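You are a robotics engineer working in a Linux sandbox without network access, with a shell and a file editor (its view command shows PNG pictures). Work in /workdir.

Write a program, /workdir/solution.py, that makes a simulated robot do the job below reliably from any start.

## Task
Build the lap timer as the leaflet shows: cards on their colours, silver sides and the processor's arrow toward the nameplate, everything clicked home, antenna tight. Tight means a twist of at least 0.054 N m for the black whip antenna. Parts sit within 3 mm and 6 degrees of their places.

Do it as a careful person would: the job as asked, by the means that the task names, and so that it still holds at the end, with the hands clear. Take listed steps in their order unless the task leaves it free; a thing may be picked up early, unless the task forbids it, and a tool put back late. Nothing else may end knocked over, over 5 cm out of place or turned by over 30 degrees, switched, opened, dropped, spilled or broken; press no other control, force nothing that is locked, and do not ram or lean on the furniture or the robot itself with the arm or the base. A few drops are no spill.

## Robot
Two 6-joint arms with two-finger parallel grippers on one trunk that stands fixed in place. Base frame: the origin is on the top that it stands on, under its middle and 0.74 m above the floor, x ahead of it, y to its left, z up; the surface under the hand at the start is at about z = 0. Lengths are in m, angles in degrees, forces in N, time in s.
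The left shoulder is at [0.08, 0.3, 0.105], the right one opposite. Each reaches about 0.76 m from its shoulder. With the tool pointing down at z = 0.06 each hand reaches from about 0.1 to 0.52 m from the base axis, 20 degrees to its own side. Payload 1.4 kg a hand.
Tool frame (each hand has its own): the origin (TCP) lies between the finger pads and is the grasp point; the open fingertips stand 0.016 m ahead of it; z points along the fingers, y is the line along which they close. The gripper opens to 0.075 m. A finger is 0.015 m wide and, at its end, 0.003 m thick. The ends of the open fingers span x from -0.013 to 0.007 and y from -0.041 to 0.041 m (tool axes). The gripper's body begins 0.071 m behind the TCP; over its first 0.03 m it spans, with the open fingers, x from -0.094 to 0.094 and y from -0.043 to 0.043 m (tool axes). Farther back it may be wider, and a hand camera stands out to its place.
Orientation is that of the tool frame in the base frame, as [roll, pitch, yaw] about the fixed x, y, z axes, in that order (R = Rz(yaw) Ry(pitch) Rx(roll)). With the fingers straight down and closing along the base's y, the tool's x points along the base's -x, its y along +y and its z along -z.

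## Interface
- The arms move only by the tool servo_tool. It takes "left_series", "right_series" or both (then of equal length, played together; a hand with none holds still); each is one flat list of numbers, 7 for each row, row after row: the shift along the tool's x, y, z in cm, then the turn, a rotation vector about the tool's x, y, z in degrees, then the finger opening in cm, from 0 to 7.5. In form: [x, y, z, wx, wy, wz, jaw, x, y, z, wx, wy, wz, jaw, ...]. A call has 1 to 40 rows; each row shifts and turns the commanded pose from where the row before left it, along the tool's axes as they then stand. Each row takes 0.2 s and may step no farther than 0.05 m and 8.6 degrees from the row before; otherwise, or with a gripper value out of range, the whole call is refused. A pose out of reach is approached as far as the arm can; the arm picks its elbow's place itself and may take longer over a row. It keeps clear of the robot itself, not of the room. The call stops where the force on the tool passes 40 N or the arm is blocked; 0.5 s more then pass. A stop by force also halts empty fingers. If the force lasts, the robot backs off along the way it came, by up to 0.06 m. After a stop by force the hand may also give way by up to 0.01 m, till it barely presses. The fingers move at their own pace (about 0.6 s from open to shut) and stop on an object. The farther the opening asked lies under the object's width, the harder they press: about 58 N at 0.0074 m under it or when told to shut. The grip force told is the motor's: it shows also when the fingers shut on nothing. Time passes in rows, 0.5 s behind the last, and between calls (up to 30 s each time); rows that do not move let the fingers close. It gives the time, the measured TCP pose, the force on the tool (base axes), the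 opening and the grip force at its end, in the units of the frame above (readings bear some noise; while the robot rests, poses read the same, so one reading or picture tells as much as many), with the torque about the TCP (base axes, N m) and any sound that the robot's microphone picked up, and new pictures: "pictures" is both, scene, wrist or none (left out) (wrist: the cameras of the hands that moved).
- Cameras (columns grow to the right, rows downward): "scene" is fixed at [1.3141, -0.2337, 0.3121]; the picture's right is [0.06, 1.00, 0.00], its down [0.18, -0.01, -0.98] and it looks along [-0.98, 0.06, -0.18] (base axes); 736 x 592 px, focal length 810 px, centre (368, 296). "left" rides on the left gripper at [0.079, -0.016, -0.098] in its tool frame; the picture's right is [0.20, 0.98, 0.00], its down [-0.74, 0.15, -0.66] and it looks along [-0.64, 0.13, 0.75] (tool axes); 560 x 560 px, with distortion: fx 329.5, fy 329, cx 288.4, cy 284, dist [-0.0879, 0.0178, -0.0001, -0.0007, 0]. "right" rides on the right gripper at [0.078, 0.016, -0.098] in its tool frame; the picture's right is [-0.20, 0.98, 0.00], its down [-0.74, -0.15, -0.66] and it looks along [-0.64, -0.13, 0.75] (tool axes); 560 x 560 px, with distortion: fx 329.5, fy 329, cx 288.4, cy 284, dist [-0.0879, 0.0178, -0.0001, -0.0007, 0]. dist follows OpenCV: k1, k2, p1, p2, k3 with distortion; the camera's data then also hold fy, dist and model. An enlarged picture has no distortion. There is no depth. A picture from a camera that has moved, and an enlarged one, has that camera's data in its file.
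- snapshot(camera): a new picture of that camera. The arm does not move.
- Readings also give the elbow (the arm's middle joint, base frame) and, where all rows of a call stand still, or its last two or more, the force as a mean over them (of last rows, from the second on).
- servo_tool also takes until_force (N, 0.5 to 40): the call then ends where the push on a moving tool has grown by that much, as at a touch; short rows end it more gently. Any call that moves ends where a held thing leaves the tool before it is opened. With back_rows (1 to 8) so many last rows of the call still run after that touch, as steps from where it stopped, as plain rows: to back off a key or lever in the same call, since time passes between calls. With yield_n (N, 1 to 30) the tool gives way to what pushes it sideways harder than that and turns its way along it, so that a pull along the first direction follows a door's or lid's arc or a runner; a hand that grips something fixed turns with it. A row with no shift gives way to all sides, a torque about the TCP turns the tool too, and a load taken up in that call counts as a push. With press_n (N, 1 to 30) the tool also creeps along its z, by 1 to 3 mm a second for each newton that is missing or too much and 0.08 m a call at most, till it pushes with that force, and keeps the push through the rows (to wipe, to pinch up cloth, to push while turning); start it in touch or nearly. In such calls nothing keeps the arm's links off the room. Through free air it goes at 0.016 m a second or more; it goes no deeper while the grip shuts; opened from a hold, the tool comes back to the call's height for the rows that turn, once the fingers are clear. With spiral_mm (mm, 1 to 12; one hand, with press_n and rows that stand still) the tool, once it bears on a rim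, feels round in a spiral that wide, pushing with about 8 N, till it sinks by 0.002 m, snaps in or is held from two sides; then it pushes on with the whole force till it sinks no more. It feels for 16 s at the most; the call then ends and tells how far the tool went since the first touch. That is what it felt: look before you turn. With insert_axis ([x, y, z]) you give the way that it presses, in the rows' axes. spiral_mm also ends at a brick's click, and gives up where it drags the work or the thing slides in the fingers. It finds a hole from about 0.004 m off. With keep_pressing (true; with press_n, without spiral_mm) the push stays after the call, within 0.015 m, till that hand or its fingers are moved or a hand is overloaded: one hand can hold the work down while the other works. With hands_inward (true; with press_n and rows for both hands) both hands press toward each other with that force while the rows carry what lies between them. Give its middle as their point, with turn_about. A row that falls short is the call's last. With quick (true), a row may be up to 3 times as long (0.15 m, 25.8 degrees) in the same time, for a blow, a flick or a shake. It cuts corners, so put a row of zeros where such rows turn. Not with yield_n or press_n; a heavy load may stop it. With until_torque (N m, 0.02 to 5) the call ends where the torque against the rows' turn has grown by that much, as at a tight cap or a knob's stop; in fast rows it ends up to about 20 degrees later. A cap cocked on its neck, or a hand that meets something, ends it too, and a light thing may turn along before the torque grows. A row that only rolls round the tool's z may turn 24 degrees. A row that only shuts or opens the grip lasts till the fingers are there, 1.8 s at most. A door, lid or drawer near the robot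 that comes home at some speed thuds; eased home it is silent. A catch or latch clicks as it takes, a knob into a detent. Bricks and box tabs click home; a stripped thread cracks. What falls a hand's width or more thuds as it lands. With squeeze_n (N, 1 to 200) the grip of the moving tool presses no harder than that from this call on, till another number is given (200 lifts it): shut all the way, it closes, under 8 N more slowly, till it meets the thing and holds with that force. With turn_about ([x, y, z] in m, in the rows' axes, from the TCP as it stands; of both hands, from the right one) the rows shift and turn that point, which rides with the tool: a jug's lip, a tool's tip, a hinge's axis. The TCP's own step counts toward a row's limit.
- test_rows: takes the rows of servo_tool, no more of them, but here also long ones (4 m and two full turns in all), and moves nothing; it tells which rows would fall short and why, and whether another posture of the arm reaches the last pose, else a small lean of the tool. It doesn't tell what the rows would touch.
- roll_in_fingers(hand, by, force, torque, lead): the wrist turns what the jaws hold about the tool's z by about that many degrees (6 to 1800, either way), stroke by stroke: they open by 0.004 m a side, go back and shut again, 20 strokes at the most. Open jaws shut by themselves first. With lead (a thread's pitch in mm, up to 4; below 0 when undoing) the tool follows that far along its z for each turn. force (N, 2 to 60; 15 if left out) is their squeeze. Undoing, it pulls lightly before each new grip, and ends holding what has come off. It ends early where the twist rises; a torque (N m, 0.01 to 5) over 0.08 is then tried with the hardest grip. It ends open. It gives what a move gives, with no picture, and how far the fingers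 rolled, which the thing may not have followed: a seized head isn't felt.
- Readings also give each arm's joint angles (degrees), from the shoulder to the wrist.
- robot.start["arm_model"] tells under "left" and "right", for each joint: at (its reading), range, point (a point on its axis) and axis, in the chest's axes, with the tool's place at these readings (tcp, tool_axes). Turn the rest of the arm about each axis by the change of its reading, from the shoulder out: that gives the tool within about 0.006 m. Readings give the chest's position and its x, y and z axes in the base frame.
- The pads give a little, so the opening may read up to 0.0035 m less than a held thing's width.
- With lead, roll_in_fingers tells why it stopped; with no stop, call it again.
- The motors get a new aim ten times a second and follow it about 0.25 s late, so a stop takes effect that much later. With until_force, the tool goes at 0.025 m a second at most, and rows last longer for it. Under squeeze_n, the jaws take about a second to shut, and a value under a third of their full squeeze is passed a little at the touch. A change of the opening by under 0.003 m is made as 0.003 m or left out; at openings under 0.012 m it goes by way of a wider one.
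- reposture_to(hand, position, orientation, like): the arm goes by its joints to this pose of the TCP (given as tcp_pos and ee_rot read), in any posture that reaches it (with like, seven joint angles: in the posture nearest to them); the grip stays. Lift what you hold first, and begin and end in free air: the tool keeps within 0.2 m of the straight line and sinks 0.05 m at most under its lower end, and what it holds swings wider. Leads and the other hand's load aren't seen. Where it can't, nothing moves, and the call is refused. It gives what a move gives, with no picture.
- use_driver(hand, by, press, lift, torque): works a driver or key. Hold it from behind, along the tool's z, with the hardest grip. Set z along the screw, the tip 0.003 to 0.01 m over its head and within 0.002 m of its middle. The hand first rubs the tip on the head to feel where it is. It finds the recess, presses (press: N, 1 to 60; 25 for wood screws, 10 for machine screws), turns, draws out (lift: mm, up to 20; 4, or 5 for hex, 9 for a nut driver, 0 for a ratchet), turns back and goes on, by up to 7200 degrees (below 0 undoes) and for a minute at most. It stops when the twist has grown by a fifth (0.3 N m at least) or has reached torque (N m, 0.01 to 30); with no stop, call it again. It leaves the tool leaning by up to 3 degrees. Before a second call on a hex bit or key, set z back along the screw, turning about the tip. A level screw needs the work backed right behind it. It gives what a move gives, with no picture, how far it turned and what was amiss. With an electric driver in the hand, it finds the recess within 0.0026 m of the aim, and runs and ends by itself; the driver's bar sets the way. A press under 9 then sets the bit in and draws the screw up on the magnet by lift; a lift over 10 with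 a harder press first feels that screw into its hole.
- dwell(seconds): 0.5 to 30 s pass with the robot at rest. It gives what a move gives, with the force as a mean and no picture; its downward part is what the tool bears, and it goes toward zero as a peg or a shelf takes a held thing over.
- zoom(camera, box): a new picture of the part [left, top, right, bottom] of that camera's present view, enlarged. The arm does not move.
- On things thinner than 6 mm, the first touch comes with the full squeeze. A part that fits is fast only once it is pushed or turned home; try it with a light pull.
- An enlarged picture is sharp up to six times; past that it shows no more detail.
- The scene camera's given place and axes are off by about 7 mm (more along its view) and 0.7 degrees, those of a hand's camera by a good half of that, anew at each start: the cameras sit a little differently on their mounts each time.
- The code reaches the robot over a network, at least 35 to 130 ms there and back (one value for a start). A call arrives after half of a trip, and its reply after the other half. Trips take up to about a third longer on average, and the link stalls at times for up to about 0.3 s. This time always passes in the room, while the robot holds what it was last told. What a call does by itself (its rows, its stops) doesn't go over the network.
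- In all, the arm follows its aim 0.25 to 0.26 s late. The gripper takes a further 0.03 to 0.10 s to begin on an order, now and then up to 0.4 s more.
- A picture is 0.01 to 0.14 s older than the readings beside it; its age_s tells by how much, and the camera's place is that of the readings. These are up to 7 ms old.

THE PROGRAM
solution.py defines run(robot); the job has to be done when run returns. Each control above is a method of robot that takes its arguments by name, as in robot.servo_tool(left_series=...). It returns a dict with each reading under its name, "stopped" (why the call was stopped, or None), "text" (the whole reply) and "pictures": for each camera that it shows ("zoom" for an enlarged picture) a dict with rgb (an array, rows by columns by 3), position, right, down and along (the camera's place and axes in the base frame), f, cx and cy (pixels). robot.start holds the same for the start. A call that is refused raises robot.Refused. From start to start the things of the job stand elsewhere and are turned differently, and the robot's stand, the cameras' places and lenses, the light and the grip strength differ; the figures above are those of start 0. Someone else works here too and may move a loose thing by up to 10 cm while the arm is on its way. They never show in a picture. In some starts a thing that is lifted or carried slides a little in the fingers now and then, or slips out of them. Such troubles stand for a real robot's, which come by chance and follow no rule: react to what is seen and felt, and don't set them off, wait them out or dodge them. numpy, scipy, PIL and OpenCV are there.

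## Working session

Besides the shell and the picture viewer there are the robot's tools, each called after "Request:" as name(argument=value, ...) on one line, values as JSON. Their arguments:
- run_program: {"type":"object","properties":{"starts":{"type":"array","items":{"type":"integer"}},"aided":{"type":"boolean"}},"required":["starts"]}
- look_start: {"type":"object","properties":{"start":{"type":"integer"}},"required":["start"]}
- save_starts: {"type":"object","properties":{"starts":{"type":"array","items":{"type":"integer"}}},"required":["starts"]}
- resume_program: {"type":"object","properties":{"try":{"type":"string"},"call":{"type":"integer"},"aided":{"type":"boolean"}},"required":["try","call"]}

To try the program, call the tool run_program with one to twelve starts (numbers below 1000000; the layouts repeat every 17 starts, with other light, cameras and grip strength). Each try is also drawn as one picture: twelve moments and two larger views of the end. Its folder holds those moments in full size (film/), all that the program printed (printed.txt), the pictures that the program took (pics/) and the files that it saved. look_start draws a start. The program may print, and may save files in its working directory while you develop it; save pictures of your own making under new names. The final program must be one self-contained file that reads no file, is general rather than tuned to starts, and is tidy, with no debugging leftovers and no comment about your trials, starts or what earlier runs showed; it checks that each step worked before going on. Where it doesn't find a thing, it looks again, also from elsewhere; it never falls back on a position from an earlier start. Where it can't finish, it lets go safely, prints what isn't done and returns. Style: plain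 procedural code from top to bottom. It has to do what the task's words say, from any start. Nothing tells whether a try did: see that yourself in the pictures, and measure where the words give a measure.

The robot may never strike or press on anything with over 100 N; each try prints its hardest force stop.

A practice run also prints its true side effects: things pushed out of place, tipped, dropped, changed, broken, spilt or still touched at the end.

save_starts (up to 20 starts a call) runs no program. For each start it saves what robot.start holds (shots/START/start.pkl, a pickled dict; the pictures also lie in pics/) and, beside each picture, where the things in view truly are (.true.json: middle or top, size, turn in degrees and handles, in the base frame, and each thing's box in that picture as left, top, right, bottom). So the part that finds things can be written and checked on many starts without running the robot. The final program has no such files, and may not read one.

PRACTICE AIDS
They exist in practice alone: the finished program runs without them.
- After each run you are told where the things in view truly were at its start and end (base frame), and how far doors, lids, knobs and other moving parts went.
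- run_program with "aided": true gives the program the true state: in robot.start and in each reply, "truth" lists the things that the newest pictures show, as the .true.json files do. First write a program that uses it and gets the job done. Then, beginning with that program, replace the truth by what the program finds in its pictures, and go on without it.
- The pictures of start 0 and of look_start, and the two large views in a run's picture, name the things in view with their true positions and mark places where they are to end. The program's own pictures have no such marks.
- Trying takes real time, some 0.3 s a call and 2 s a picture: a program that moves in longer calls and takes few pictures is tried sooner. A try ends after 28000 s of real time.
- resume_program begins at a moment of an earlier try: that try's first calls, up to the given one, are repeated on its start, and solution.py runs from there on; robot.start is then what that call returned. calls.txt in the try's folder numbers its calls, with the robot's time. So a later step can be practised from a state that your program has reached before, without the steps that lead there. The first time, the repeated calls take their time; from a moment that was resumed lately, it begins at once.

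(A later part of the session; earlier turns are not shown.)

```bash
cd /workdir/src; cat d_plan.py
```

```text
# ------------------------------------------------------------------------------------- planning

FAIR_EASE = 0.55


def lean_of(T):
    return 180 - slant(T)


def straightness(name, tools):
    """From 0 to 1, how well each grasp serves to put a part in.

    The wrist is soft, so a push runs along the line from the wrist to the part: that line should be upright.
    """
    if name == 'antenna':  # it is only stood on its stud with this grasp
        return np.interp(lean_of(tools), (10, 54, 58), (1, 0.6, 0))
    return np.interp(lean_of(tools @ spin(Y, 12.5)), (5, 13, 20, 23), (1, 0.85, 0.3, 0))


def rate(w, name, poses, tools, openings, host='table', rise=0.0):
    """Scores from 0 (impossible) to 1 for holding a thing at some poses with some grasps, and raising it from there."""
    T = poses @ tools
    reading = corrected(T, inv(w.error))
    score = np.clip(np.minimum(slack(reading) - 4, slack(shift(z=rise) @ reading)) / 8, 0, 1) * (lean_of(T) < 75)
    viable = score > 0
    openings = np.broadcast_to(np.minimum(openings, 0.075), score.shape)[viable]
    approach = [T[viable] @ shift(z=-back) for back in (0, 0.02, 0.045)]
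    balls = np.concatenate([forearm_balls(joints(approach[-1])), *(hand_balls(at, openings) for at in approach)], -2)
    near = np.minimum(headroom(balls), clearance(balls, surroundings(w, name), 0.005))
    far = clearance(balls, surroundings(w, name, host), 0.02)
    score[viable] *= np.clip(np.minimum((near - 0.5 * MM) / 0.004, far / 0.02), 0, 1)
    return score * (1 - lean_of(T) / 150)


def varied(w, scores):
    """Shuffles scores the more, the more often the present part has given trouble, so that other ways get tried."""
    return scores * w.random.uniform(size=scores.shape[-1])**(max(0, w.troubles - 1) / 4)


def fits_around(w, name, tools, openings):
    """Which grasps keep the open fingers clear of the thing itself."""
    return clearance(hand_balls(tools, np.minimum(openings, 0.075)), assembly(w, name), 0.005) > MM


def taking_scores(w, name):
    """How well each grasp takes a part from where it is."""
    p = PARTS[name]
    return (rate(w, name, pose_of(w, name), p.grasps, p.widths + p.spare, w.carrier[name], 0.012)
            * fits_around(w, name, p.grasps, p.widths + p.spare) * p.merits)


def seating_scores(w, name, tools, widths):
    """How well each grasp puts a part into the base, for each way in which it may sit there."""
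    p = PARTS[name]
    seats = (pose_of(w, 'base') @ p.seats)[:, None]
    scores = rate(w, name, seats, tools, widths + 0.014, 'base', 0.045 if name == 'cover' else 0.015)
    return scores * straightness(name, tools)


def loose_parts(w):
    return [name for name in riders(w, 'table') if name in PARTS]


def stops(w, name):
    """Free places on the table where a part could be set down for a new grip, and how roomy each is."""
    count, rests = 6000, PARTS[name].rests
    out = w.random.uniform(0.2, 0.68 if w.lane else 0.6, count)
    poses = (shift(*SHOULDER[:2]) @ spin(Z, w.random.uniform(-40, 70, count)) @ shift(out)
             @ spin(Z, w.random.uniform(0, 360, count)) @ rests[w.random.integers(len(rests), size=count)])
    poses = grounded(name, poses)
    space = room(room_map(surroundings(w, name) + w.lane, w.blocked), poses, name)
    scores = np.interp(space, (0.012, 0.05, 0.08), (0, 0.8, 1)) * np.clip(1 - 2 * (out - 0.4), 0, 1)
    for other in set(loose_parts(w)) - {name}:
        scores *= np.interp(norm((poses - pose_of(w, other))[:, :2, 3], axis=1), (0.08, 0.18), (0.3, 1))
    best = np.argsort(-scores, kind='stable')[:200]
    return poses[best], scores[best]


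def plan_move(w, name, to_base):
    """Chooses a grasp on a part, and where to take it: into the base, or to a stop on the way there.

    Returns the grasp, the part's width in it, the thing that is to carry the part, and its pose on that.
    """
    p = PARTS[name]
    if carried(w):
        tools, widths, merits = np.r_[p.grasps, [inv(w.local[name])]], np.r_[p.widths, w.width], np.r_[p.merits, 0]
        taking = np.arange(len(tools)) == len(p.grasps)
    else:
        tools, widths, merits, taking = p.grasps, p.widths, p.merits, varied(w, taking_scores(w, name))
    goals, scores = [('base', seat) for seat in p.seats], seating_scores(w, name, tools, widths) * to_base
    if (scores * taking).max() < 0.35 * taking.max():
        poses, space = stops(w, name)
        goals += [('table', T) for T in poses]
        at_stop = rate(w, name, poses[:, None], tools, widths + p.spare, rise=0.012) * space[:, None]
        if name in STANDS:
            stand, x, z = STANDS[name]
            slots = shift(x * MM, 0, z * MM) @ spin(Z, (0, 180))
            goals += [(stand, T) for T in slots]
            at_stop = np.r_[at_stop, rate(w, name, pose_of(w, stand) @ slots[:, None], tools, widths + p.spare, stand, 0.015)]
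        regrip = at_stop * fits_around(w, name, tools, widths + p.spare) * merits
        worth = np.maximum(scores.max(0), 0.01 * straightness(name, tools))
        for _ in range(3):
            onward = at_stop * 0.5 * (regrip * worth).max(1, keepdims=True)
            worth = np.maximum(worth, onward.max(0))
        scores = np.r_[scores, onward]
    goal, grasp = np.unravel_index(np.argmax(scores * taking), scores.shape)
    if not scores[goal, grasp] * taking[grasp] > 0:
        raise RuntimeError(f'no way to move the {name}')
    return tools[grasp], widths[grasp], *goals[goal]


def screwing_poses(base):
    """The tool's poses along one stroke that turns the antenna."""
    hold = base @ PARTS['antenna'].seats[0] @ shift(z=0.067)
    return shift(*hold[:3, 3]) @ downward(polar(hold)[1]) @ spin(Z, np.arange(-96, 97, 8))


def without(w, *names):
    """A copy of what is known, to try things out in, with some parts left out."""
    carrier = {name: carrier for name, carrier in w.carrier.items() if name not in names}
    return SimpleNamespace(**{**vars(w), 'carrier': carrier, 'local': dict(w.local)})


def hindrance(w, name):
    """The loose part that keeps the hand from taking this one, if there is any."""
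    score = taking_scores(w, name).max()
    for other in loose_parts(w):
        if other != name and score < 0.3 and taking_scores(without(w, other), name).max() > 2 * score + 0.1:
            return other
    return None


def offers(w, names):
    """For the parts to be put in, the scores of the grasps by which they can be taken off their stands."""
    trial, taking = without(w, *loose_parts(w), carried(w)), {}
    for name in names:
        taking[name] = np.zeros(len(PARTS[name].grasps))
        if w.carrier[name] in ('card stand', 'parts stand'):
            taking[name] = taking_scores(trial, name) * np.maximum(0, 1 - lean_of(PARTS[name].grasps) / 60)
            del trial.carrier[name]
    return taking


def ease_of_work(w, taking, base):
    """From 0 to 1, how well the hardest of the parts on offer could be put in with the base at this pose."""
    trial, ease = without(w, *loose_parts(w), carried(w)), 1
    trial.local['base'] = base
    for name in taking:
        p = PARTS[name]
        scores = seating_scores(trial, name, p.grasps, p.widths).max(0)
        trial.carrier[name], trial.local[name] = 'base', p.seats[0]
        ease = min(ease, scores.max())
        if taking[name].max() > 0:
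            ease = min(ease, (scores * taking[name]).max() / taking[name].max())
        if name == 'antenna':
            ease = min(ease, rate(trial, name, np.eye(4), screwing_poses(base), 0.04, 'base').min())
        if ease < 0.1:
            break
    return ease


def plan_slide(w, names):
    """The cheapest way for the base over the table to a place where the parts named can be put in."""
    start = pose_of(w, 'base')
    shape = (41, 41, 24)
    i, j, k = np.indices(shape).reshape(3, -1)
    first = np.ravel_multi_index((28, 24, 0), shape)
    poses = shift(0.02 * (i - i[first]), 0.02 * (j - j[first])) @ start @ spin(Z, 15 * k)
    firm = room(room_map(surroundings(w, 'base', *loose_parts(w)), w.blocked), poses, 'base')
    toll = 1 + 30 * np.clip(1 - firm / 0.035, 0, 1)**2 + 1000 * (firm < 0.008) + 200 * np.maximum(0, polar(poses)[0] - 0.52)
    for name in loose_parts(w):
        toll += 8 * (room(room_map(moved(pose_of(w, name), SHAPES[name]), np.zeros(MAP_SIZE)), poses, 'base') < 0.025)
    graph = sparse.csr_matrix((len(poses), len(poses)))
    for di, dj, dk in ((1, 0, 0), (0, 1, 0), (1, 1, 0), (1, -1, 0), (0, 0, 1)):
        here = np.flatnonzero((i + di < shape[0]) & (j + dj < shape[1]) & (j + dj >= 0))
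        there = np.ravel_multi_index((i[here] + di, j[here] + dj, k[here] + dk), shape, mode='wrap')
        graph += sparse.csr_matrix((0.01 * norm([di, dj, 1.5 * dk]) * (toll[here] + toll[there]), (here, there)), graph.shape)
    cost, previous = dijkstra(graph, directed=False, indices=first, return_predecessors=True)
    cost += 0.05 * toll
    for name in names:
        out, bearing = polar(poses @ PARTS[name].seats[0])
        cost += np.where((out > 0.2) & (out < (0.35 if name in ('cover', 'antenna') else 0.39)) & (bearing > -35), 0, np.inf)
    taking, node, least = offers(w, names), None, np.inf
    for candidate in np.argsort(cost)[:300]:
        if cost[candidate] >= least:
            break
        ease = ease_of_work(w, taking, poses[candidate])
        total = cost[candidate] + 3 * max(0, 0.85 - ease) + 10 * max(0, 0.5 - ease)
        if ease > 0.1 and total < least:
            node, least, w.ease = candidate, total, min(ease, FAIR_EASE)
    if node is None:
        w.ease = 0
        raise RuntimeError('no place for the base within reach')
    nodes = [node]
    while nodes[-1] != first:
        nodes.append(previous[nodes[-1]])
    return poses[nodes[::-1]]


def slide_merits(w, path):
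    """The merit of each grasp on the base for sliding it up to each pose of a path."""
    pinches = specks((BASE_GRASPS @ shift(z=0.012))[:, :3, 3])
    usable = clearance(pinches[:, None], assembly(w, 'base'), 0.01) < MM
    usable &= fits_around(w, 'base', BASE_GRASPS, BASE_WIDTHS + 0.016)
    scores = np.minimum.accumulate(rate(w, 'base', path[:, None], BASE_GRASPS, BASE_WIDTHS + 0.016) * usable)
    return np.arange(len(path))[:, None] * scores**0.7 * BASE_MERITS * (1 - 4 * norm(pinches[:, :2], axis=1))
```

```bash
cd /workdir/src; cat a_geometry.py
```

```text
"""Builds the lap timer with the right arm, guided by the camera on its hand.

Lengths are in m and angles in degrees; only the tables of shapes are written in mm.
A pose is a 4x4 matrix, and most helpers take whole arrays of poses.
All that the program knows about the robot and the table is kept in the namespace `w`.
A step that finds something amiss raises RuntimeError and is then taken up again.
"""
from itertools import product
from types import SimpleNamespace

import cv2
import numpy as np
from numpy.linalg import inv, norm
from scipy import ndimage, sparse
from scipy.sparse.csgraph import dijkstra
from scipy.spatial import ConvexHull
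from scipy.spatial.transform import Rotation

X, Y, Z = range(3)
MM = 0.001


# ---------------------------------------------------------------------------------------- poses

def shift(x=0.0, y=0.0, z=0.0):
    offset = np.stack(np.broadcast_arrays(x, y, z), -1)
    T = np.tile(np.eye(4), offset.shape[:-1] + (1, 1))
    T[..., :3, 3] = offset
    return T


def spin(axis, angle):
    angle = np.radians(angle)
    T = shift(np.zeros(angle.shape))
    i, j = (axis + 1) % 3, (axis + 2) % 3
    T[..., i, i] = T[..., j, j] = np.cos(angle)
    T[..., j, i], T[..., i, j] = np.sin(angle), -np.sin(angle)
    return T


def frame(position, axes):
    T = shift(*position)
    T[:3, :3] = axes
    return T


def apply(T, points):
    return points @ T[..., :3, :3].swapaxes(-1, -2) + T[..., None, :3, 3]


def twist(T):
    """A pose as six numbers: its shift and its rotation vector."""
    return np.r_[T[:3, 3], Rotation.from_matrix(T[:3, :3]).as_rotvec(degrees=True)]


def untwist(x):
    return frame(x[:3], Rotation.from_rotvec(x[3:], degrees=True).as_matrix())


def adjoint(T):
    """Carries small twists from the frame T into the frame in which T is given."""
    R = T[:3, :3]
    return np.block([[R, np.radians(np.cross(T[:3, 3], R.T).T)], [np.zeros((3, 3)), R]])


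def heading(T):
    return np.degrees(np.arctan2(T[..., 1, 0], T[..., 0, 0]))


def slant(T):
    """How far a pose's z axis leans from upright."""
    return np.degrees(np.arccos(np.clip(T[..., 2, 2], -1, 1)))


def level(T):
    return shift(T[0, 3], T[1, 3]) @ spin(Z, heading(T))


# ------------------------------------------------------------------------------------------ arm

SHOULDER = np.array([0.06, -0.3, 0.105])
REACH_OUT, UPPER_ARM, FOREARM, CRANK, WRIST = 0.02, 0.264, 0.2523, 13.77, 0.074
TOOL = shift(0.044, 0, 0.1663)
LOWEST = np.array([-148, -88, 26, -88, 2, -118])
HIGHEST = np.array([173, 118, 175, 88, 178, 118])


def links(q):
    """The frames of the elbow, the wrist and the tool at the joint angles q."""
    q = np.moveaxis(q, -1, 0)
    shoulder = shift(*SHOULDER) @ spin(Z, q[0]) @ shift(REACH_OUT) @ spin(Y, q[1])
    elbow = shoulder @ shift(z=UPPER_ARM) @ spin(Y, q[2] - CRANK)
    wrist = elbow @ shift(z=FOREARM) @ spin(Y, q[3] + CRANK)
    return elbow, wrist, wrist @ shift(z=WRIST) @ spin(X, q[4] - 90) @ spin(Z, q[5]) @ TOOL


def tool_at(q):
    return links(q)[2]


def joints(T):
    """The joint angles for a tool pose; out of reach, the elbow comes out straight."""
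    x, y, z = np.moveaxis((T @ inv(TOOL))[..., :3, 3] - SHOULDER, -1, 0)
    pan = np.arctan2(y, x)
    R = spin(Z, -np.degrees(pan)) @ T
    pitch = np.arctan2(R[..., 0, 2], R[..., 2, 2]) % (2 * np.pi)
    out, up = np.hypot(x, y) - REACH_OUT - WRIST * np.sin(pitch), z - WRIST * np.cos(pitch)
    bend = np.arccos(np.clip((out**2 + up**2 - UPPER_ARM**2 - FOREARM**2) / (2 * UPPER_ARM * FOREARM), -1, 1))
    lift = np.arctan2(out, up) - np.arctan2(FOREARM * np.sin(bend), UPPER_ARM + FOREARM * np.cos(bend))
    q = [pan, lift, bend, pitch - lift - bend,
         np.arccos(np.clip(R[..., 1, 2], -1, 1)), np.arctan2(R[..., 1, 0], R[..., 1, 1])]
    return np.degrees(np.stack(q, -1)) + (0, 0, CRANK, -CRANK, 0, 0)


def slack(T):
    """How many degrees the joints keep from their limits at a tool pose."""
    q = joints(T)
    return np.minimum(q - LOWEST, HIGHEST - q).min(-1)


def polar(T):
    """Distance and bearing of a pose from the shoulder, seen from above."""
    x, y = T[..., 0, 3] - SHOULDER[0], T[..., 1, 3] - SHOULDER[1]
    return np.hypot(x, y), np.degrees(np.arctan2(y, x))


def downward(yaw, lean=0):
    """The tool pointing down, its fingers leaning toward the direction yaw."""
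    return spin(Z, yaw) @ spin(Y, 180 - np.asarray(lean))


def within_reach(T):
    """The tool pose T, leaned outward no more than the wrist's range demands."""
    outward = shift(*T[:3, 3]) @ spin(Z, polar(T)[1])
    options = outward @ spin(Y, -np.arange(0, 40, 1.5)) @ inv(outward) @ T
    return options[np.argmax(np.minimum(slack(options), 3))]


# --------------------------------------------------------------------------------------- shapes

def solid(corners, paint):
    points = np.array(corners, float) * MM
    return SimpleNamespace(points=points, planes=np.unique(ConvexHull(points).equations.round(7), axis=0), paint=paint)


def block(centre, size, heights, paint, bevel=0.0):
    centre, half = np.array([*centre, np.mean(heights)]), np.array([*size, np.ptp(heights)]) / 2
    return solid([centre + (half - cut) * sign
                  for sign in product((-1, 1), repeat=3) for cut in bevel * (1 - np.eye(3))], paint)


def cone(centre, radii, heights, paint, sides=16):
    angles = np.arange(sides) * 2 * np.pi / sides
    return solid([(centre[0] + r * np.sin(a), centre[1] + r * np.cos(a), z)
                  for r, z in zip(radii, heights) for a in angles], paint)


def decal(corners, height, paint):
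    return solid([(x, y, z) for x, y in corners for z in (height - 0.02, height + 0.03)], paint)


def patch(centre, size, height, paint):
    return decal(centre + np.array(list(product((-0.5, 0.5), repeat=2))) * size, height, paint)


def moved(T, solids):
    back = inv(T)
    return [SimpleNamespace(points=apply(T, s.points), planes=s.planes @ back, paint=s.paint) for s in solids]


def corners(solids):
    return np.vstack([s.points for s in solids])


def middle(name, T):
    return apply(T, corners(SHAPES[name])).mean(-2)


def grounded(name, T):
    """A pose, raised or lowered until the thing touches the table."""
    return shift(z=-apply(T, corners(SHAPES[name]))[..., 2].min(-1)) @ T


def grid(solids, step):
    """Points that fill the box around some solids."""
    low, high = corners(solids).min(0), corners(solids).max(0)
    return np.array(list(product(*(np.linspace(a, b, int((b - a) / step) + 2) for a, b in zip(low, high)))))


def card(colour):
    return [block((0, 1.9), (27.75, 4), (6.3, 31), colour, 0.3), block((0, 0), (27.85, 8), (30.2, 36), colour, 0.5),
            block((0, -2.05), (25.9, 3.9), (6.3, 28.9), 'silver'), block((0, 0), (21, 2), (0, 6.3), 'silver'),
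            *moved(spin(X, 90), [patch((0, 18.5), (18, 9), 4, 'white'), patch((0, 19), (15, 3.1), 4.06, 'black')])]


def hand_shape(opening):
    """The fingers' four sections on either side, from the tips up, and then the gripper's body."""
    cuts = [(16, -5.1, 5.3, 0.3, 3), (6.2, -12.8, 5.75, -0.1, 4.5), (-12, -28.7, 6.35, 0.6, 7.3),
            (-25, -40, 6.35, 1.2, 13), (-45, -94, 6.35, 3, 27), (-62, -94, 8, 3, 40)]
    fingers = [solid([(x, side * (opening / MM / 2 + y), z) for z, back, front, inner, outer in pair
                      for x, y in ((back, inner), (back, inner + 2), (front, inner), (front, outer))], 'hidden')
               for pair in zip(cuts, cuts[1:]) for side in (-1, 1)]
    return fingers + [block((-42, 0), (104, 96), (-160, -60), 'hidden')]


# Each thing's frame lies at the middle of its foot. The base has its nameplate toward -y and the
# antenna toward +x; a part that sits right in it is turned the same way.
SLOTS = {'red': (-70, 19), 'blue': (-24, 19), 'yellow': (-24, -19), 'green': (-70, -19)}
PORT, STUD = (81.1, -26.05), (81.1, 24.1)
LEAFLET_FACE = shift(0, -0.0965) @ spin(X, 60)
SHAPES = {
    'base': [
        *(patch((x, y - 1.55), (38.1, 25.15), 23, colour) for colour, (x, y) in SLOTS.items()),
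        *(block(slot, (29.6, 9.6), (23, 29.8), 'black') for slot in SLOTS.values()),
        block((0, 0), (210, 100), (0, 15.6), 'grey', 1.9),
        solid([(-23 + i * (71.5 - cut), j * (40.5 - cut), z) for i, j in product((-1, 1), repeat=2)
               for cut, z in ((0, 15.6), (0, 19.85), (2.5, 23))], 'dark'),
        block((26, 0), (13.2, 50), (23, 29.8), 'black'), decal([(18.9, -31), (33.3, -31), (26.1, -37.1)], 23, 'white'),
        *(patch((26.1 + side * 16.3, 0), (0.64, 59.6), 23, 'white') for side in (-1, 1)),
        *(patch((26.1, side * 29.8), (32.6, 0.64), 23, 'white') for side in (-1, 1)),
        block(PORT, (18.4, 11), (15.6, 26), 'black'),
        cone(STUD, (3.3, 3.3), (15.6, 24.5), 'gold'), cone(STUD, (5.75, 5.75), (15.6, 18.2), 'gold', 6)],
    'card stand': [block((0, 0), (200, 40), (0, 6), 'dark', 1.2),
                   *(block((x, 0), (31, 10.6), (6, 12.6), 'black') for x in (-75, -25, 25, 75))],
    'parts stand': [block((0, 0), (200, 66), (0, 6.1), 'dark', 1.2), block((-5, 0), (19.5, 12.2), (6.1, 18), 'black'),
                    block((58, 0), (13.6, 51.5), (6.1, 12.9), 'black')],
    'leaflet': [
        *moved(LEAFLET_FACE, [
            *(patch((119 + 0.69 * x, 48 + 0.69 * y), (27, 18), 0.2, colour)
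              for colour, (x, y) in zip(SLOTS, ((-91, 19), (-46, 19), (-46, -19), (-91, -19)))),
            patch((103, 48.5), (144, 69), 0.1, 'dark'),
            decal([(-159, 47), (-140, 74), (-42, 42), (-55, 12)], 0.1, 'dark'),
            decal([(-196, 218), (-183, 245), (-104, 222), (-115, 197)], 0.1, 'dark')]),
        solid([(x, y, z) for x in (-210, 210) for y, z in ((-96.5, 0), (56.5, 265), (96.5, 0))], 'white')],
    **{colour + ' card': card(colour) for colour in SLOTS},
    'processor': [block((0, 0), (29.8, 56), (5.9, 10.1), 'purple', 0.2), block((0, 6), (30, 35.7), (10.1, 20), 'black'),
                  decal([(-8.2, -15), (8.2, -15), (0, -26.4)], 10.1, 'white'), block((0, 0), (4.6, 44), (0, 5.9), 'black')],
    'cover': [block((0, 0), (55.3, 13.2), (50.9, 70.1), 'teal', 1.9), block((0, 0), (148.9, 88.2), (0, 50.9), 'clear'),
              *(block((0, side * 44.8), (152.5, 0.7), (0, 5.4), 'rim') for side in (-1, 1)),
              *(block((side * 75.9, 0), (0.7, 90.3), (0, 5.4), 'rim') for side in (-1, 1))],
    'log stick': [block((0, 0), (17.5, 8.8), (11.5, 45), 'orange', 1.15), block((0, 0), (12, 4.5), (0, 11.5), 'silver')],
    'antenna': [cone((0, 0), (5.56, 3.9), (20.3, 106), 'black'), cone((0, 0), (8.05, 8.05), (2.8, 20.3), 'black'),
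                cone((0, 0), (7.9, 7.9), (0, 2.8), 'gold')]}
FLAT = ('leaflet', 'base', 'card stand', 'parts stand')
LARGE = (*FLAT, 'cover')  # only these tell by how much the arm's readings are turned
STANDS = {'green card': ('card stand', 25, 7), 'red card': ('card stand', -25, 7), 'blue card': ('card stand', 75, 7),
          'yellow card': ('card stand', -75, 7), 'log stick': ('parts stand', -5, 7), 'antenna': ('parts stand', -68, 6)}
MAST_AND_SHOULDER = [cone((0, 0), (55, 40), (0, 100), 'hidden'), cone(SHOULDER[:2] / MM, (70, 70), (0, 120), 'hidden'),
                     *moved(shift(z=0.09) @ spin(Y, -15), [cone((0, 0), (28, 28), (0, 600), 'hidden')])]
IDLE_HAND = [block((0, 0), (210, 100), (-260, 20), 'hidden')]


def pinch(point, yaw, width, merit=1.0, bite=6, steepest=180):
    """Grasps that close on a point along the direction yaw, at all leans, with the tips `bite` beyond the point.

    Each is the tool's pose on the thing, the thing's width there, and how true a hold it gives.
    """
    return [(shift(*np.array(point) * MM) @ downward(yaw + flip, lean) @ shift(z=(bite - 16) * MM), width * MM, merit)
            for flip, lean in product((0, 180), np.arange(-steepest, steepest + 1, 7.5))]


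def part(seat, entry, pinches, rests, falls=(), turns=(0,), spare=16):
    """entry: how deep it goes in; rests: how it may be laid on the table, as turns about x and y; falls: how else it may
    come to lie; turns: how it may be turned in its seat; spare: how much wider than the part the fingers open."""
    grasps, widths, merits = map(np.array, zip(*pinches))
    lies = np.array([spin(X, a) @ spin(Y, b) for a, b in (*rests, *falls)])
    return SimpleNamespace(seats=shift(*np.array(seat) * MM) @ spin(Z, turns), entry=entry * MM, grasps=grasps, widths=widths,
                           merits=merits, rests=lies[:len(rests)], lies=lies, spare=spare * MM)


# The parts, in the leaflet's order.
ON_FACE, ON_EDGE = [(90, 0), (-90, 0)], [(0, 90), (0, -90)]
PARTS = {
    **{colour + ' card': part((*slot, 24.5), 5.3, pinch((0, 0, 30), 0, 8) + pinch((0, 0, 30), 90, 28, 0.6)
                              + pinch((0, 0, 28), 90, 28, 0.4, 0), ON_FACE, [*ON_EDGE, (180, 0)])
       for colour, slot in SLOTS.items()},
    'processor': part((26, 0, 24.2), 5.6, pinch((0, 4, 13), 90, 30) + pinch((0, 6, 20.5), 90, 30, 0.6)
                      + pinch((0, 6, 20.5), 0, 35.7, 0.7) + pinch((0, 0, 10.5), 0, 56, 0.4),
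                      [(0, 0), *ON_EDGE, (180, 0)], [(0, 25), (0, -25)]),
    'cover': part((-23, 0, 15.6), 7.4, pinch((0, 0, 62), 0, 13.3) + pinch((0, 0, 62), 90, 55.3, 0.55),
                  [(0, 0)], ON_FACE, (0, 180)),
    'log stick': part((*PORT, 17.7), 8.3, pinch((0, 0, 39), 0, 8.8) + pinch((0, 0, 39), 90, 17.5, 0.7)
                      + pinch((0, 0, 36), 90, 17.5, 0.4, 0), ON_FACE, ON_EDGE),
    'antenna': part((*STUD, 19.5), 7.5, [grasp for yaw in (0, 45, 90, 135) for grasp in pinch((0, 0, 56), yaw, 9.6)]
                    + pinch((0, 0, 56), 90, 9.6, 0.5, 2.5), [(92.8, 0)], (), np.arange(0, 360, 30), 36)}
BASE_GRASPS, BASE_WIDTHS, BASE_MERITS = map(np.array, zip(*(
    grasp for *point, yaw, width, merit in
    [(26, 0, 30.5, 90, 13.2, 1), (26, 0, 30.5, 0, 50, 0.8), (*PORT, 25, 0, 11, 1), (-23, 0, 78, 0, 13.3, 1),
     (-23, 0, 78, 90, 55.3, 0.8),
     *((*slot, z, *way) for z in (30.5, 31.7) for slot in SLOTS.values() for way in ((0, 9.6, 1), (90, 29.6, 0.5)))]
    for grasp in pinch(point, yaw, width, merit, steepest=60))))

# The hand as balls (x, y, z, radius); those of a finger move out with the opening.
FINGER = [(x, r, z, r) for z, r, row in (
    (14, 2, (-3, 3)), (9, 2.5, (-8, -2, 3)), (3, 3, (-12, -5, 2)), (-5, 4, (-19, -9, 1)), (-14, 5, (-26, -13, 0)),
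    (-25, 8, (-34, -17, -1)), (-37, 12, (-60, -40, -20, -3)), (-52, 18, (-82, -56, -30, -6))) for x in row]
BODY = [*((x, y, -85, 36) for x in (-68, -20) for y in (-22, 22)), (-44, 0, -125, 52), (-44, 0, -170, 50),
        (87, 18, -108, 26), (45, 10, -112, 28)]
BALLS = np.array(FINGER + [(x, -y, z, r) for x, y, z, r in FINGER] + BODY) * MM
SPREAD = np.outer(np.repeat([0.5, -0.5, 0], [len(FINGER), len(FINGER), len(BODY)]), (0, 1, 0, 0))


def placed(T, balls):
    centres = apply(T, balls[..., :3])
    return np.concatenate([centres, np.broadcast_to(balls[..., 3:], centres.shape[:-1] + (1,))], -1)


def specks(points):
    return np.c_[points, np.zeros(len(points))]


def hand_balls(T, opening):
    return placed(T, BALLS + np.asarray(opening)[..., None, None] * SPREAD)


def forearm_balls(q):
    return placed(links(q)[0], np.array([(0, 0, share * FOREARM, 0.04) for share in (0.1, 0.4, 0.7, 1)]))


def clearance(balls, solids, enough):
    """The least distance of each set of balls from the solids, told up to `enough`."""
    flat = balls.reshape(-1, 4)
    gaps = np.full(len(flat), enough)
    low, high = (flat[:, :3] - flat[:, 3:] - enough).T.copy(), (flat[:, :3] + flat[:, 3:] + enough).T.copy()
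    for s in solids:
        near = np.flatnonzero(((low < s.points.max(0)[:, None]) & (high > s.points.min(0)[:, None])).all(0))
        distance = (flat[near, :3] @ s.planes[:, :3].T + s.planes[:, 3]).max(1) - flat[near, 3]
        gaps[near] = np.minimum(gaps[near], distance)
    return gaps.reshape(balls.shape[:-1]).min(-1)


def headroom(balls):
    """The least height of each set of balls over the table."""
    return (balls[..., 2] - balls[..., 3]).min(-1)


# -------------------------------------------------------------------------- what is known so far

def read_pose(reply, hand='right'):
    return frame(reply[hand + '_tcp_pos'], Rotation.from_euler('xyz', reply[hand + '_ee_rot'], degrees=True).as_matrix())


def unrolled(T):
    """The frame of the arm's last link before the roll; in it, the readings' error changes least."""
    return T @ shift(-TOOL[0, 3]) @ spin(Z, -joints(T)[..., 5])


def corrected(T, error):
    link = unrolled(T)
    return link @ error @ inv(link) @ T


def tool_pose(w):
    """Where the tool truly is, as far as the pictures have shown."""
    return corrected(w.reading, w.error)


def pose_of(w, name):
    if name == 'table':
        return np.eye(4)
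    if name == 'hand':
        return tool_pose(w)
    return pose_of(w, w.carrier[name]) @ w.local[name]


def assign(w, name, carrier, T):
    w.carrier[name], w.local[name] = carrier, inv(pose_of(w, carrier)) @ T


def riders(w, name):
    return [other for other, carrier in w.carrier.items() if carrier == name]


def assembly(w, name):
    """A thing with all that it carries, in its own frame."""
    return SHAPES[name] + [s for rider in riders(w, name) for s in moved(w.local[rider], SHAPES[rider])]


def surroundings(w, *left_out):
    """All that has been found, but for the things named and what they carry."""
    names = [name for name, carrier in w.carrier.items()
             if name not in left_out and carrier not in left_out and (carrier in w.carrier or carrier not in FLAT)]
    return (MAST_AND_SHOULDER + moved(read_pose(w.reply, 'left'), IDLE_HAND)
            + [s for name in names for s in moved(pose_of(w, name), SHAPES[name])])
```

```bash
cd /workdir/src; cat e_steps.py
```

```text
# ---------------------------------------------------------------------------------------- steps

def around(T, radius):
    """The corners of a level square about a pose."""
    return T[:3, 3] + radius * np.array(list(product((-1, 1), (-1, 1), (0,))))


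def close_in(w, name, grasp, width, focus=None):
    """Centres the open fingers on a thing by sight, and shuts them."""
    lag = np.zeros(3)
    for lenience in np.linspace(1, 2.5, 7):
        line(w, pose_of(w, name) @ grasp, 0.008)
        lag += (pose_of(w, name) @ grasp - tool_pose(w))[:3, 3]
        if norm(lag) > 0.016:
            raise RuntimeError(f'something keeps the fingers from the {name}')
        if not look(w, name, focus=focus):
            inspect(w, name)
        miss = np.abs(twist(inv(pose_of(w, name) @ grasp) @ tool_pose(w)))
        if (miss < lenience * np.array([1.5 * MM, 0.8 * MM, 1.5 * MM, 2, 2, 2])).all():
            break
    else:
        raise RuntimeError(f'cannot centre the fingers on the {name}')
    set_jaw(w, 0)
    if not width - 0.004 < w.reply['right_finger_gap'] < width + 0.003:
        raise RuntimeError(f'the fingers have not closed on the {name} as they should')
    w.width = width


def grip(w, name, grasp, width, spare):
    w.jaw = min(width + spare, 0.075)
    travel(w, within_reach(pose_of(w, name) @ grasp @ shift(z=-0.045)))
    inspect(w, name)
    if not rate(w, name, pose_of(w, name), grasp[None], w.jaw, w.carrier[name])[0] > 0:
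        raise RuntimeError(f'the {name} needs another grasp')
    line(w, within_reach(pose_of(w, name) @ grasp @ shift(z=-0.022)))
    focus = around(grasp @ shift(z=0.012), 0.04) if name == 'base' else None
    if not look(w, name, focus=focus):
        inspect(w, name)
    close_in(w, name, grasp, width, focus)


def measure_load(w):
    """Measures how the carried part sits in the fingers."""
    if not any(look(w, carried(w), doubt) for doubt in (1.5 * MM, 5 * MM, 12 * MM)):
        raise RuntimeError(f'cannot see how the {carried(w)} sits in the fingers')


def lift(w, name):
    T = pose_of(w, name)
    assign(w, name, 'hand', T)
    line(w, within_reach(shift(z=0.016) @ tool_pose(w)), 0.004)
    line(w, within_reach(shift(z=0.04 if name == 'cover' and T[2, 3] > 0.01 else 0.015) @ tool_pose(w)), 0.008)
    measure_load(w)


def press_home(w, name):
    """Pushes the carried part into its socket, harder and harder and at last with a wiggle, until it clicks."""
    down = (-tool_pose(w)[2, :3]).round(3).tolist()
    for force, radius in ((4, 0), (10, 0), (16, 0), (22, 0), (26, 2), (29, 3), (30, 4), (30, 4)):
        if not w.clicked and not w.reply['stopped']:
            wiggle(w, radius * MM, press_n=force, insert_axis=down)
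    stand_still(w, 8, press_n=1, insert_axis=down)
    if not w.clicked:
        raise RuntimeError(f'the {name} has not clicked')
    w.fast.add(name)


def put(w, name, host, seat):
    """Sets the carried part down on the table or on a stand, or puts it into the base."""
    def hand_for(height):
        return shift(z=height) @ pose_of(w, host) @ seat @ inv(w.local[name])

    def offset():
        sight = np.r_[apply(pose_of(w, host), around(seat, 0.09 if name == 'cover' else 0.04)),
                      apply(pose_of(w, name), corners(SHAPES[name]))]
        view = picture(w, sight, 0.005)
        if not measure(w, view, host, 1 * MM):
            inspect(w, host)
        if not measure(w, view, name, 1.5 * MM):
            measure_load(w)
        return np.abs(twist(inv(pose_of(w, host) @ seat) @ pose_of(w, name)))

    travel(w, within_reach(hand_for(0.03 if host == 'table' else 0.057)))
    if host == 'table':
        measure_load(w)
        line(w, hand_for(0.01), 0.006)
        lower(w, hand_for(-0.008))
    else:
        inspect(w, host)
        measure_load(w)
        if slack(hand_for(0)) < 2:
            raise RuntimeError(f'the {name} cannot go in with this grasp')
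        entry = PARTS[name].entry + 0.003 * (host != 'base')
        heights = (0.035, *(entry + np.array([10, 5, 4, 3, 3, 3, 3, 3, 3, 3]) * MM))
        for height, lenience in zip(heights, np.linspace(0.6, 2.6, len(heights))):
            line(w, within_reach(hand_for(height)), 0.008)
            miss = offset()
            if miss[:2].max() < lenience * 0.5 * MM and miss[Z] < entry + 0.006 and miss[3:].max() < lenience * 1.3:
                break
        else:
            raise RuntimeError(f'cannot line the {name} up')
        if host == 'base' and name != 'antenna':
            w.clicked = False
            line(w, hand_for(entry - 0.004), 0.003)
            if not w.clicked and offset()[:2].max() > 3 * MM:
                raise RuntimeError(f'the {name} has missed the mouth of its socket')
            press_home(w, name)
        else:
            for radius in (0, 3 * MM):
                lower(w, hand_for(-0.001 if host == 'base' else -0.003), radius)
                if offset()[Z] < 0.65 * PARTS[name].entry:
                    break
            else:
                raise RuntimeError(f'the {name} has not gone in')
    w.carrier[name], w.local[name] = host, seat
    let_go(w)
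    if name not in w.fast:
        inspect(w, name)


def pull_cover(w):
    """Draws the cover nearer with the shut fingertips on its top, where it is too far off for a grip."""
    def touch():
        cover = pose_of(w, 'cover')
        outward = shift(*(cover @ shift(z=0.051))[:3, 3]) @ spin(Z, polar(cover)[1])
        options = np.array([outward @ shift(-near) @ downward(0, lean) @ spin(Z, roll) @ shift(z=-0.016)
                            for near in np.arange(0.018, 0.06, 0.004) for lean in range(56, 75, 3) for roll in (90, -90)])
        tips = apply(inv(cover) @ options, np.array([(0, 0, 0.016)]))[:, 0]
        balls = hand_balls(shift(z=0.007) @ options, 0)
        free = (np.abs(tips[:, :2]) < (0.068, 0.037)).all(1) & (np.abs(tips[:, :2]) > (0.039, 0.018)).any(1)
        free &= (clearance(balls, surroundings(w), 0.01) > MM) & (headroom(balls) > 0.008)
        best = np.argmax(np.where(free, np.minimum(slack(options), 6), -90))
        if not free[best] or slack(options[best]) < -11:
            raise RuntimeError('the cover is out of reach')
        return options[best]

    def pressing(T):
        q, tip = joints(T), shift(z=0.016)
        lever = (tool_at(q + 0.01 * np.eye(6)) @ tip - tool_at(q) @ tip)[:, 2, 3] / np.radians(0.01)
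        return tool_at(q - np.degrees(4.0 * lever / (80, 80, 80, 8, 8, 8)))

    w.jaw = 0
    travel(w, shift(z=0.025) @ touch() @ shift(z=-0.03))
    inspect(w, 'cover')
    line(w, shift(z=0.014) @ touch())
    inspect(w, 'cover')
    start, out = touch(), polar(pose_of(w, 'cover'))[0]
    line(w, shift(z=0.006) @ start, 0.005)
    inward = spin(Z, polar(start)[1]) @ (-0.06, 0, 0, 0)
    path = shift(*np.linspace((0, 0, 0), inward[:3], 7).T) @ start
    send(w, rows_along(w, [tool_pose(w), *map(pressing, path), path[-1], shift(z=0.03) @ path[-1]], 0.006))
    assign(w, 'cover', 'table', shift(*0.7 * inward[:3]) @ pose_of(w, 'cover'))
    if not look(w, 'cover', 0.02):
        inspect(w, 'cover')
    if polar(pose_of(w, 'cover'))[0] > out - 0.006:
        raise RuntimeError('the cover has not come nearer')


def move_part(w, name, to_base):
    """Takes a part one stage farther: into the base or, where that is not possible yet, to a better place."""
    if not carried(w):
        if hindrance(w, name):
            name, to_base = hindrance(w, name), False
        steep = lean_of(PARTS[name].grasps) < 62 + 5 * w.troubles
        if name == 'cover' and polar(pose_of(w, name))[0] > 0.58 and taking_scores(w, name)[steep].max() < 0.2:
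            pull_cover(w)
            return
        grasp, width, _, _ = plan_move(w, name, to_base)
        grip(w, name, grasp, width, PARTS[name].spare)
        lift(w, name)
    put(w, name, *plan_move(w, name, to_base)[2:])


def slide_base(w, path):
    """Slides the base along as much of a path as one grip on it allows."""
    merit = varied(w, slide_merits(w, path))
    last, best = np.unravel_index(np.argmax(merit), merit.shape)
    if not merit[last, best] > 0:
        raise RuntimeError('no grip on the base lets it be slid')
    grasp = BASE_GRASPS[best]
    grip(w, 'base', grasp, BASE_WIDTHS[best], 0.016)
    if norm((pose_of(w, 'base') - path[0])[:3, 3]) > 0.025:
        raise RuntimeError('the base has been moved')
    hold, gap, commanded = inv(pose_of(w, 'base')) @ tool_pose(w), w.reply['right_finger_gap'], tool_pose(w)
    try:
        for T in [*path[1:last + 1], path[last]]:
            commanded = commanded @ inv(tool_pose(w)) @ T @ hold
            line(w, T @ hold, 0.008)
            if w.reply['right_finger_gap'] > gap + 0.6 * MM:  # the base is twisting out of the fingers
                break
    finally:
        assign(w, 'base', 'table', level(tool_pose(w) @ inv(hold)))
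    send(w, rows_along(w, [commanded, tool_pose(w)], 0.008))
    let_go(w)
    if not look(w, 'base', 0.015):
        inspect(w, 'base')


def bring_base(w, names):
    """One move toward having the base where the hand can work on it from above: clears its way, or slides it."""
    path = plan_slide(w, names)
    if len(path) == 1:
        return
    w.lane = [s for T in path for s in moved(T, [block((0, 0), (210, 100), (0, 15), 'hidden')])]
    if not slide_merits(w, path).max() > 0:
        w.lane += moved(path[0], [cone((0, 0), (280, 280), (0, 15), 'hidden')])
    lane = room_map(w.lane, np.zeros(MAP_SIZE))
    in_way = [name for name in loose_parts(w) if room(lane, pose_of(w, name), name) < 0.012]
    if in_way:
        move_part(w, min(in_way, key=lambda name: polar(pose_of(w, name))[0]), False)
    else:
        slide_base(w, path)


def from_seat(w, name, seat):
    return np.abs(twist(inv(pose_of(w, 'base') @ seat) @ pose_of(w, name)))


def nearest_seat(w, name):
    return min(PARTS[name].seats, key=lambda seat: norm(from_seat(w, name, seat)[3:]))


def is_seated(w, name, sideways, height, angle):
    """Whether a part is believed to be that near to sitting home."""
    miss = from_seat(w, name, nearest_seat(w, name))
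    return norm(miss[:2]) < sideways and miss[Z] < height and miss[3:5 if name == 'antenna' else 6].max() < angle


def sits_home(w, name):
    """Tells by sight whether a part sits in its place."""
    seat = w.local[name] = nearest_seat(w, name)
    inspect(w, 'base')
    home = look(w, name, 1.5 * MM) and is_seated(w, name, 2.5 * MM, 2 * MM, 5)
    w.local[name] = seat
    return home


def confirm(w, name):
    """Makes sure by sight that a part that has clicked is home, if need be from another side."""
    if not sits_home(w, name):
        T = shift(z=0.1) @ pose_of(w, name)
        travel(w, within_reach(shift(*T[:3, 3]) @ downward(polar(T)[1] + w.random.uniform(-100, 100))))
        raise RuntimeError(f'the {name} does not look to be home')


def screw_home(w):
    """Turns the antenna stroke by stroke until it twice refuses to go on."""
    w.jaw = 0.04
    assign(w, 'antenna', 'base', pose_of(w, 'antenna'))
    travel(w, within_reach(shift(z=0.05) @ screwing_poses(pose_of(w, 'base'))[0]))
    inspect(w, 'antenna')
    w.local['antenna'] = shift(z=1.5 * MM) @ nearest_seat(w, 'antenna')
    sight = np.r_[around(w.local['antenna'], 0.045), apply(w.local['antenna'], corners(SHAPES['antenna']))]
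    stalls, error = 0, w.error
    for stroke in range(14):
        base = pose_of(w, 'base')
        close_in(w, 'base', inv(base) @ screwing_poses(base)[0], PARTS['antenna'].widths[0], sight)
        poses = screwing_poses(pose_of(w, 'base'))
        send(w, rows_along(w, tool_pose(w) @ inv(poses[0]) @ poses, 0.03), until_torque=0.15)
        stalls = stalls + 1 if w.reply['stopped'] else 0
        w.width = 0
        set_jaw(w, 0.04)
        if stalls == 2:
            break
        rolled = (heading(poses[0]) - heading(tool_pose(w)) + 20) % 360 - 20
        send(w, rows_along(w, [tool_pose(w), *poses[:max(1, int(rolled / 8))][::-1]], 0.03))
        w.error, w.drift = error, 0.15  # the arm stands as before, so what looks changed now is the base's place
        look(w, 'base', 5 * MM, sight)
    line(w, within_reach(shift(z=0.06) @ tool_pose(w)))
    if stalls < 2:
        raise RuntimeError('the antenna has not come tight')
    w.fast.add('antenna')


def back_off(w):
    """Gets the hand free after a step has gone wrong."""
    try:
        if tool_pose(w)[2, 3] > 0.15:
            return
        if carried(w):
            line(w, within_reach(shift(z=0.02) @ tool_pose(w)), 0.006)
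        else:
            let_go(w)
    except (RuntimeError, w.robot.Refused) as trouble:
        print('while backing off:', trouble)


def install(w, names):
    """Gets the first of the parts named home, one move at a time, as things then stand; tells whether it is."""
    name, w.troubles = names[0], 0
    for _ in range(40):
        w.lane = w.lane if carried(w) else []
        try:
            if w.lost:
                search(w)
            elif carried(w):
                move_part(w, carried(w), carried(w) == name and not w.lane and w.troubles % 3 < 2)
            elif name in w.fast:
                confirm(w, name)
                return True
            elif ease_of_work(w, offers(w, names), pose_of(w, 'base')) < w.ease * (0.4 if riders(w, 'base') else 0.75):
                bring_base(w, names)
            elif name == 'antenna' and is_seated(w, name, 4 * MM, 0.01, 15):
                screw_home(w)
            else:
                move_part(w, name, True)
        except (RuntimeError, w.robot.Refused) as trouble:
            print(f'{name}: {trouble}')
            back_off(w)
            w.troubles += 1
            if w.troubles == 12:
                break
            if w.troubles % 4 == 0 and not carried(w):
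                w.lost |= {name, w.carrier[name]} & set(riders(w, 'table'))
                w.ease = FAIR_EASE
    return False


def withdraw(w):
    """Sets down whatever is still in the fingers and takes the hand away from the work."""
    for attempt in range(5):
        try:
            if carried(w) and attempt < 2:
                move_part(w, carried(w), False)
            elif carried(w):
                send(w, rows_along(w, [tool_pose(w), shift(z=-tool_pose(w)[2, 3]) @ tool_pose(w)], 0.005), until_force=8)
                assign(w, carried(w), 'table', pose_of(w, carried(w)))
                let_go(w)
            travel(w, LOOKOUTS[0])
            return
        except (RuntimeError, w.robot.Refused) as trouble:
            print('while withdrawing:', trouble)
            back_off(w)


def run(robot):
    lens = robot.start['pictures']['right']
    w = SimpleNamespace(
        robot=robot, reply=robot.start, random=np.random.default_rng(0), lens=lens, white=table_colour(lens['rgb']),
        reading=read_pose(robot.start), first_reading=read_pose(robot.start), clicked=False,
        mount=inv(read_pose(robot.start)) @ camera_pose(lens),  # the camera's pose on the tool
        error=np.eye(4), usual_error=np.eye(4), drift=2.0,  # the error of the arm's readings, and how unsure that is
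        jaw=0.075, width=0,  # the opening asked of the fingers, and the width of what they hold
        carrier={name: stand for name, (stand, _, _) in STANDS.items()},  # what each thing rests on
        local={name: shift(x * MM, 0, z * MM) for name, (_, x, z) in STANDS.items()},  # and its pose on that
        lost=set(SHAPES) - set(STANDS), fast=set(), blocked=np.zeros(MAP_SIZE), lane=[], ease=FAIR_EASE, troubles=0)
    remaining = list(PARTS)
    try:
        calibrate(w)
        survey(w)
        while remaining and install(w, remaining):
            print(f'The {remaining.pop(0)} is home.')
    except (LookupError, RuntimeError, robot.Refused) as trouble:
        print(trouble)
    withdraw(w)
    print('Not done: ' + ', '.join(remaining) if remaining else 'The lap timer is built.')
```

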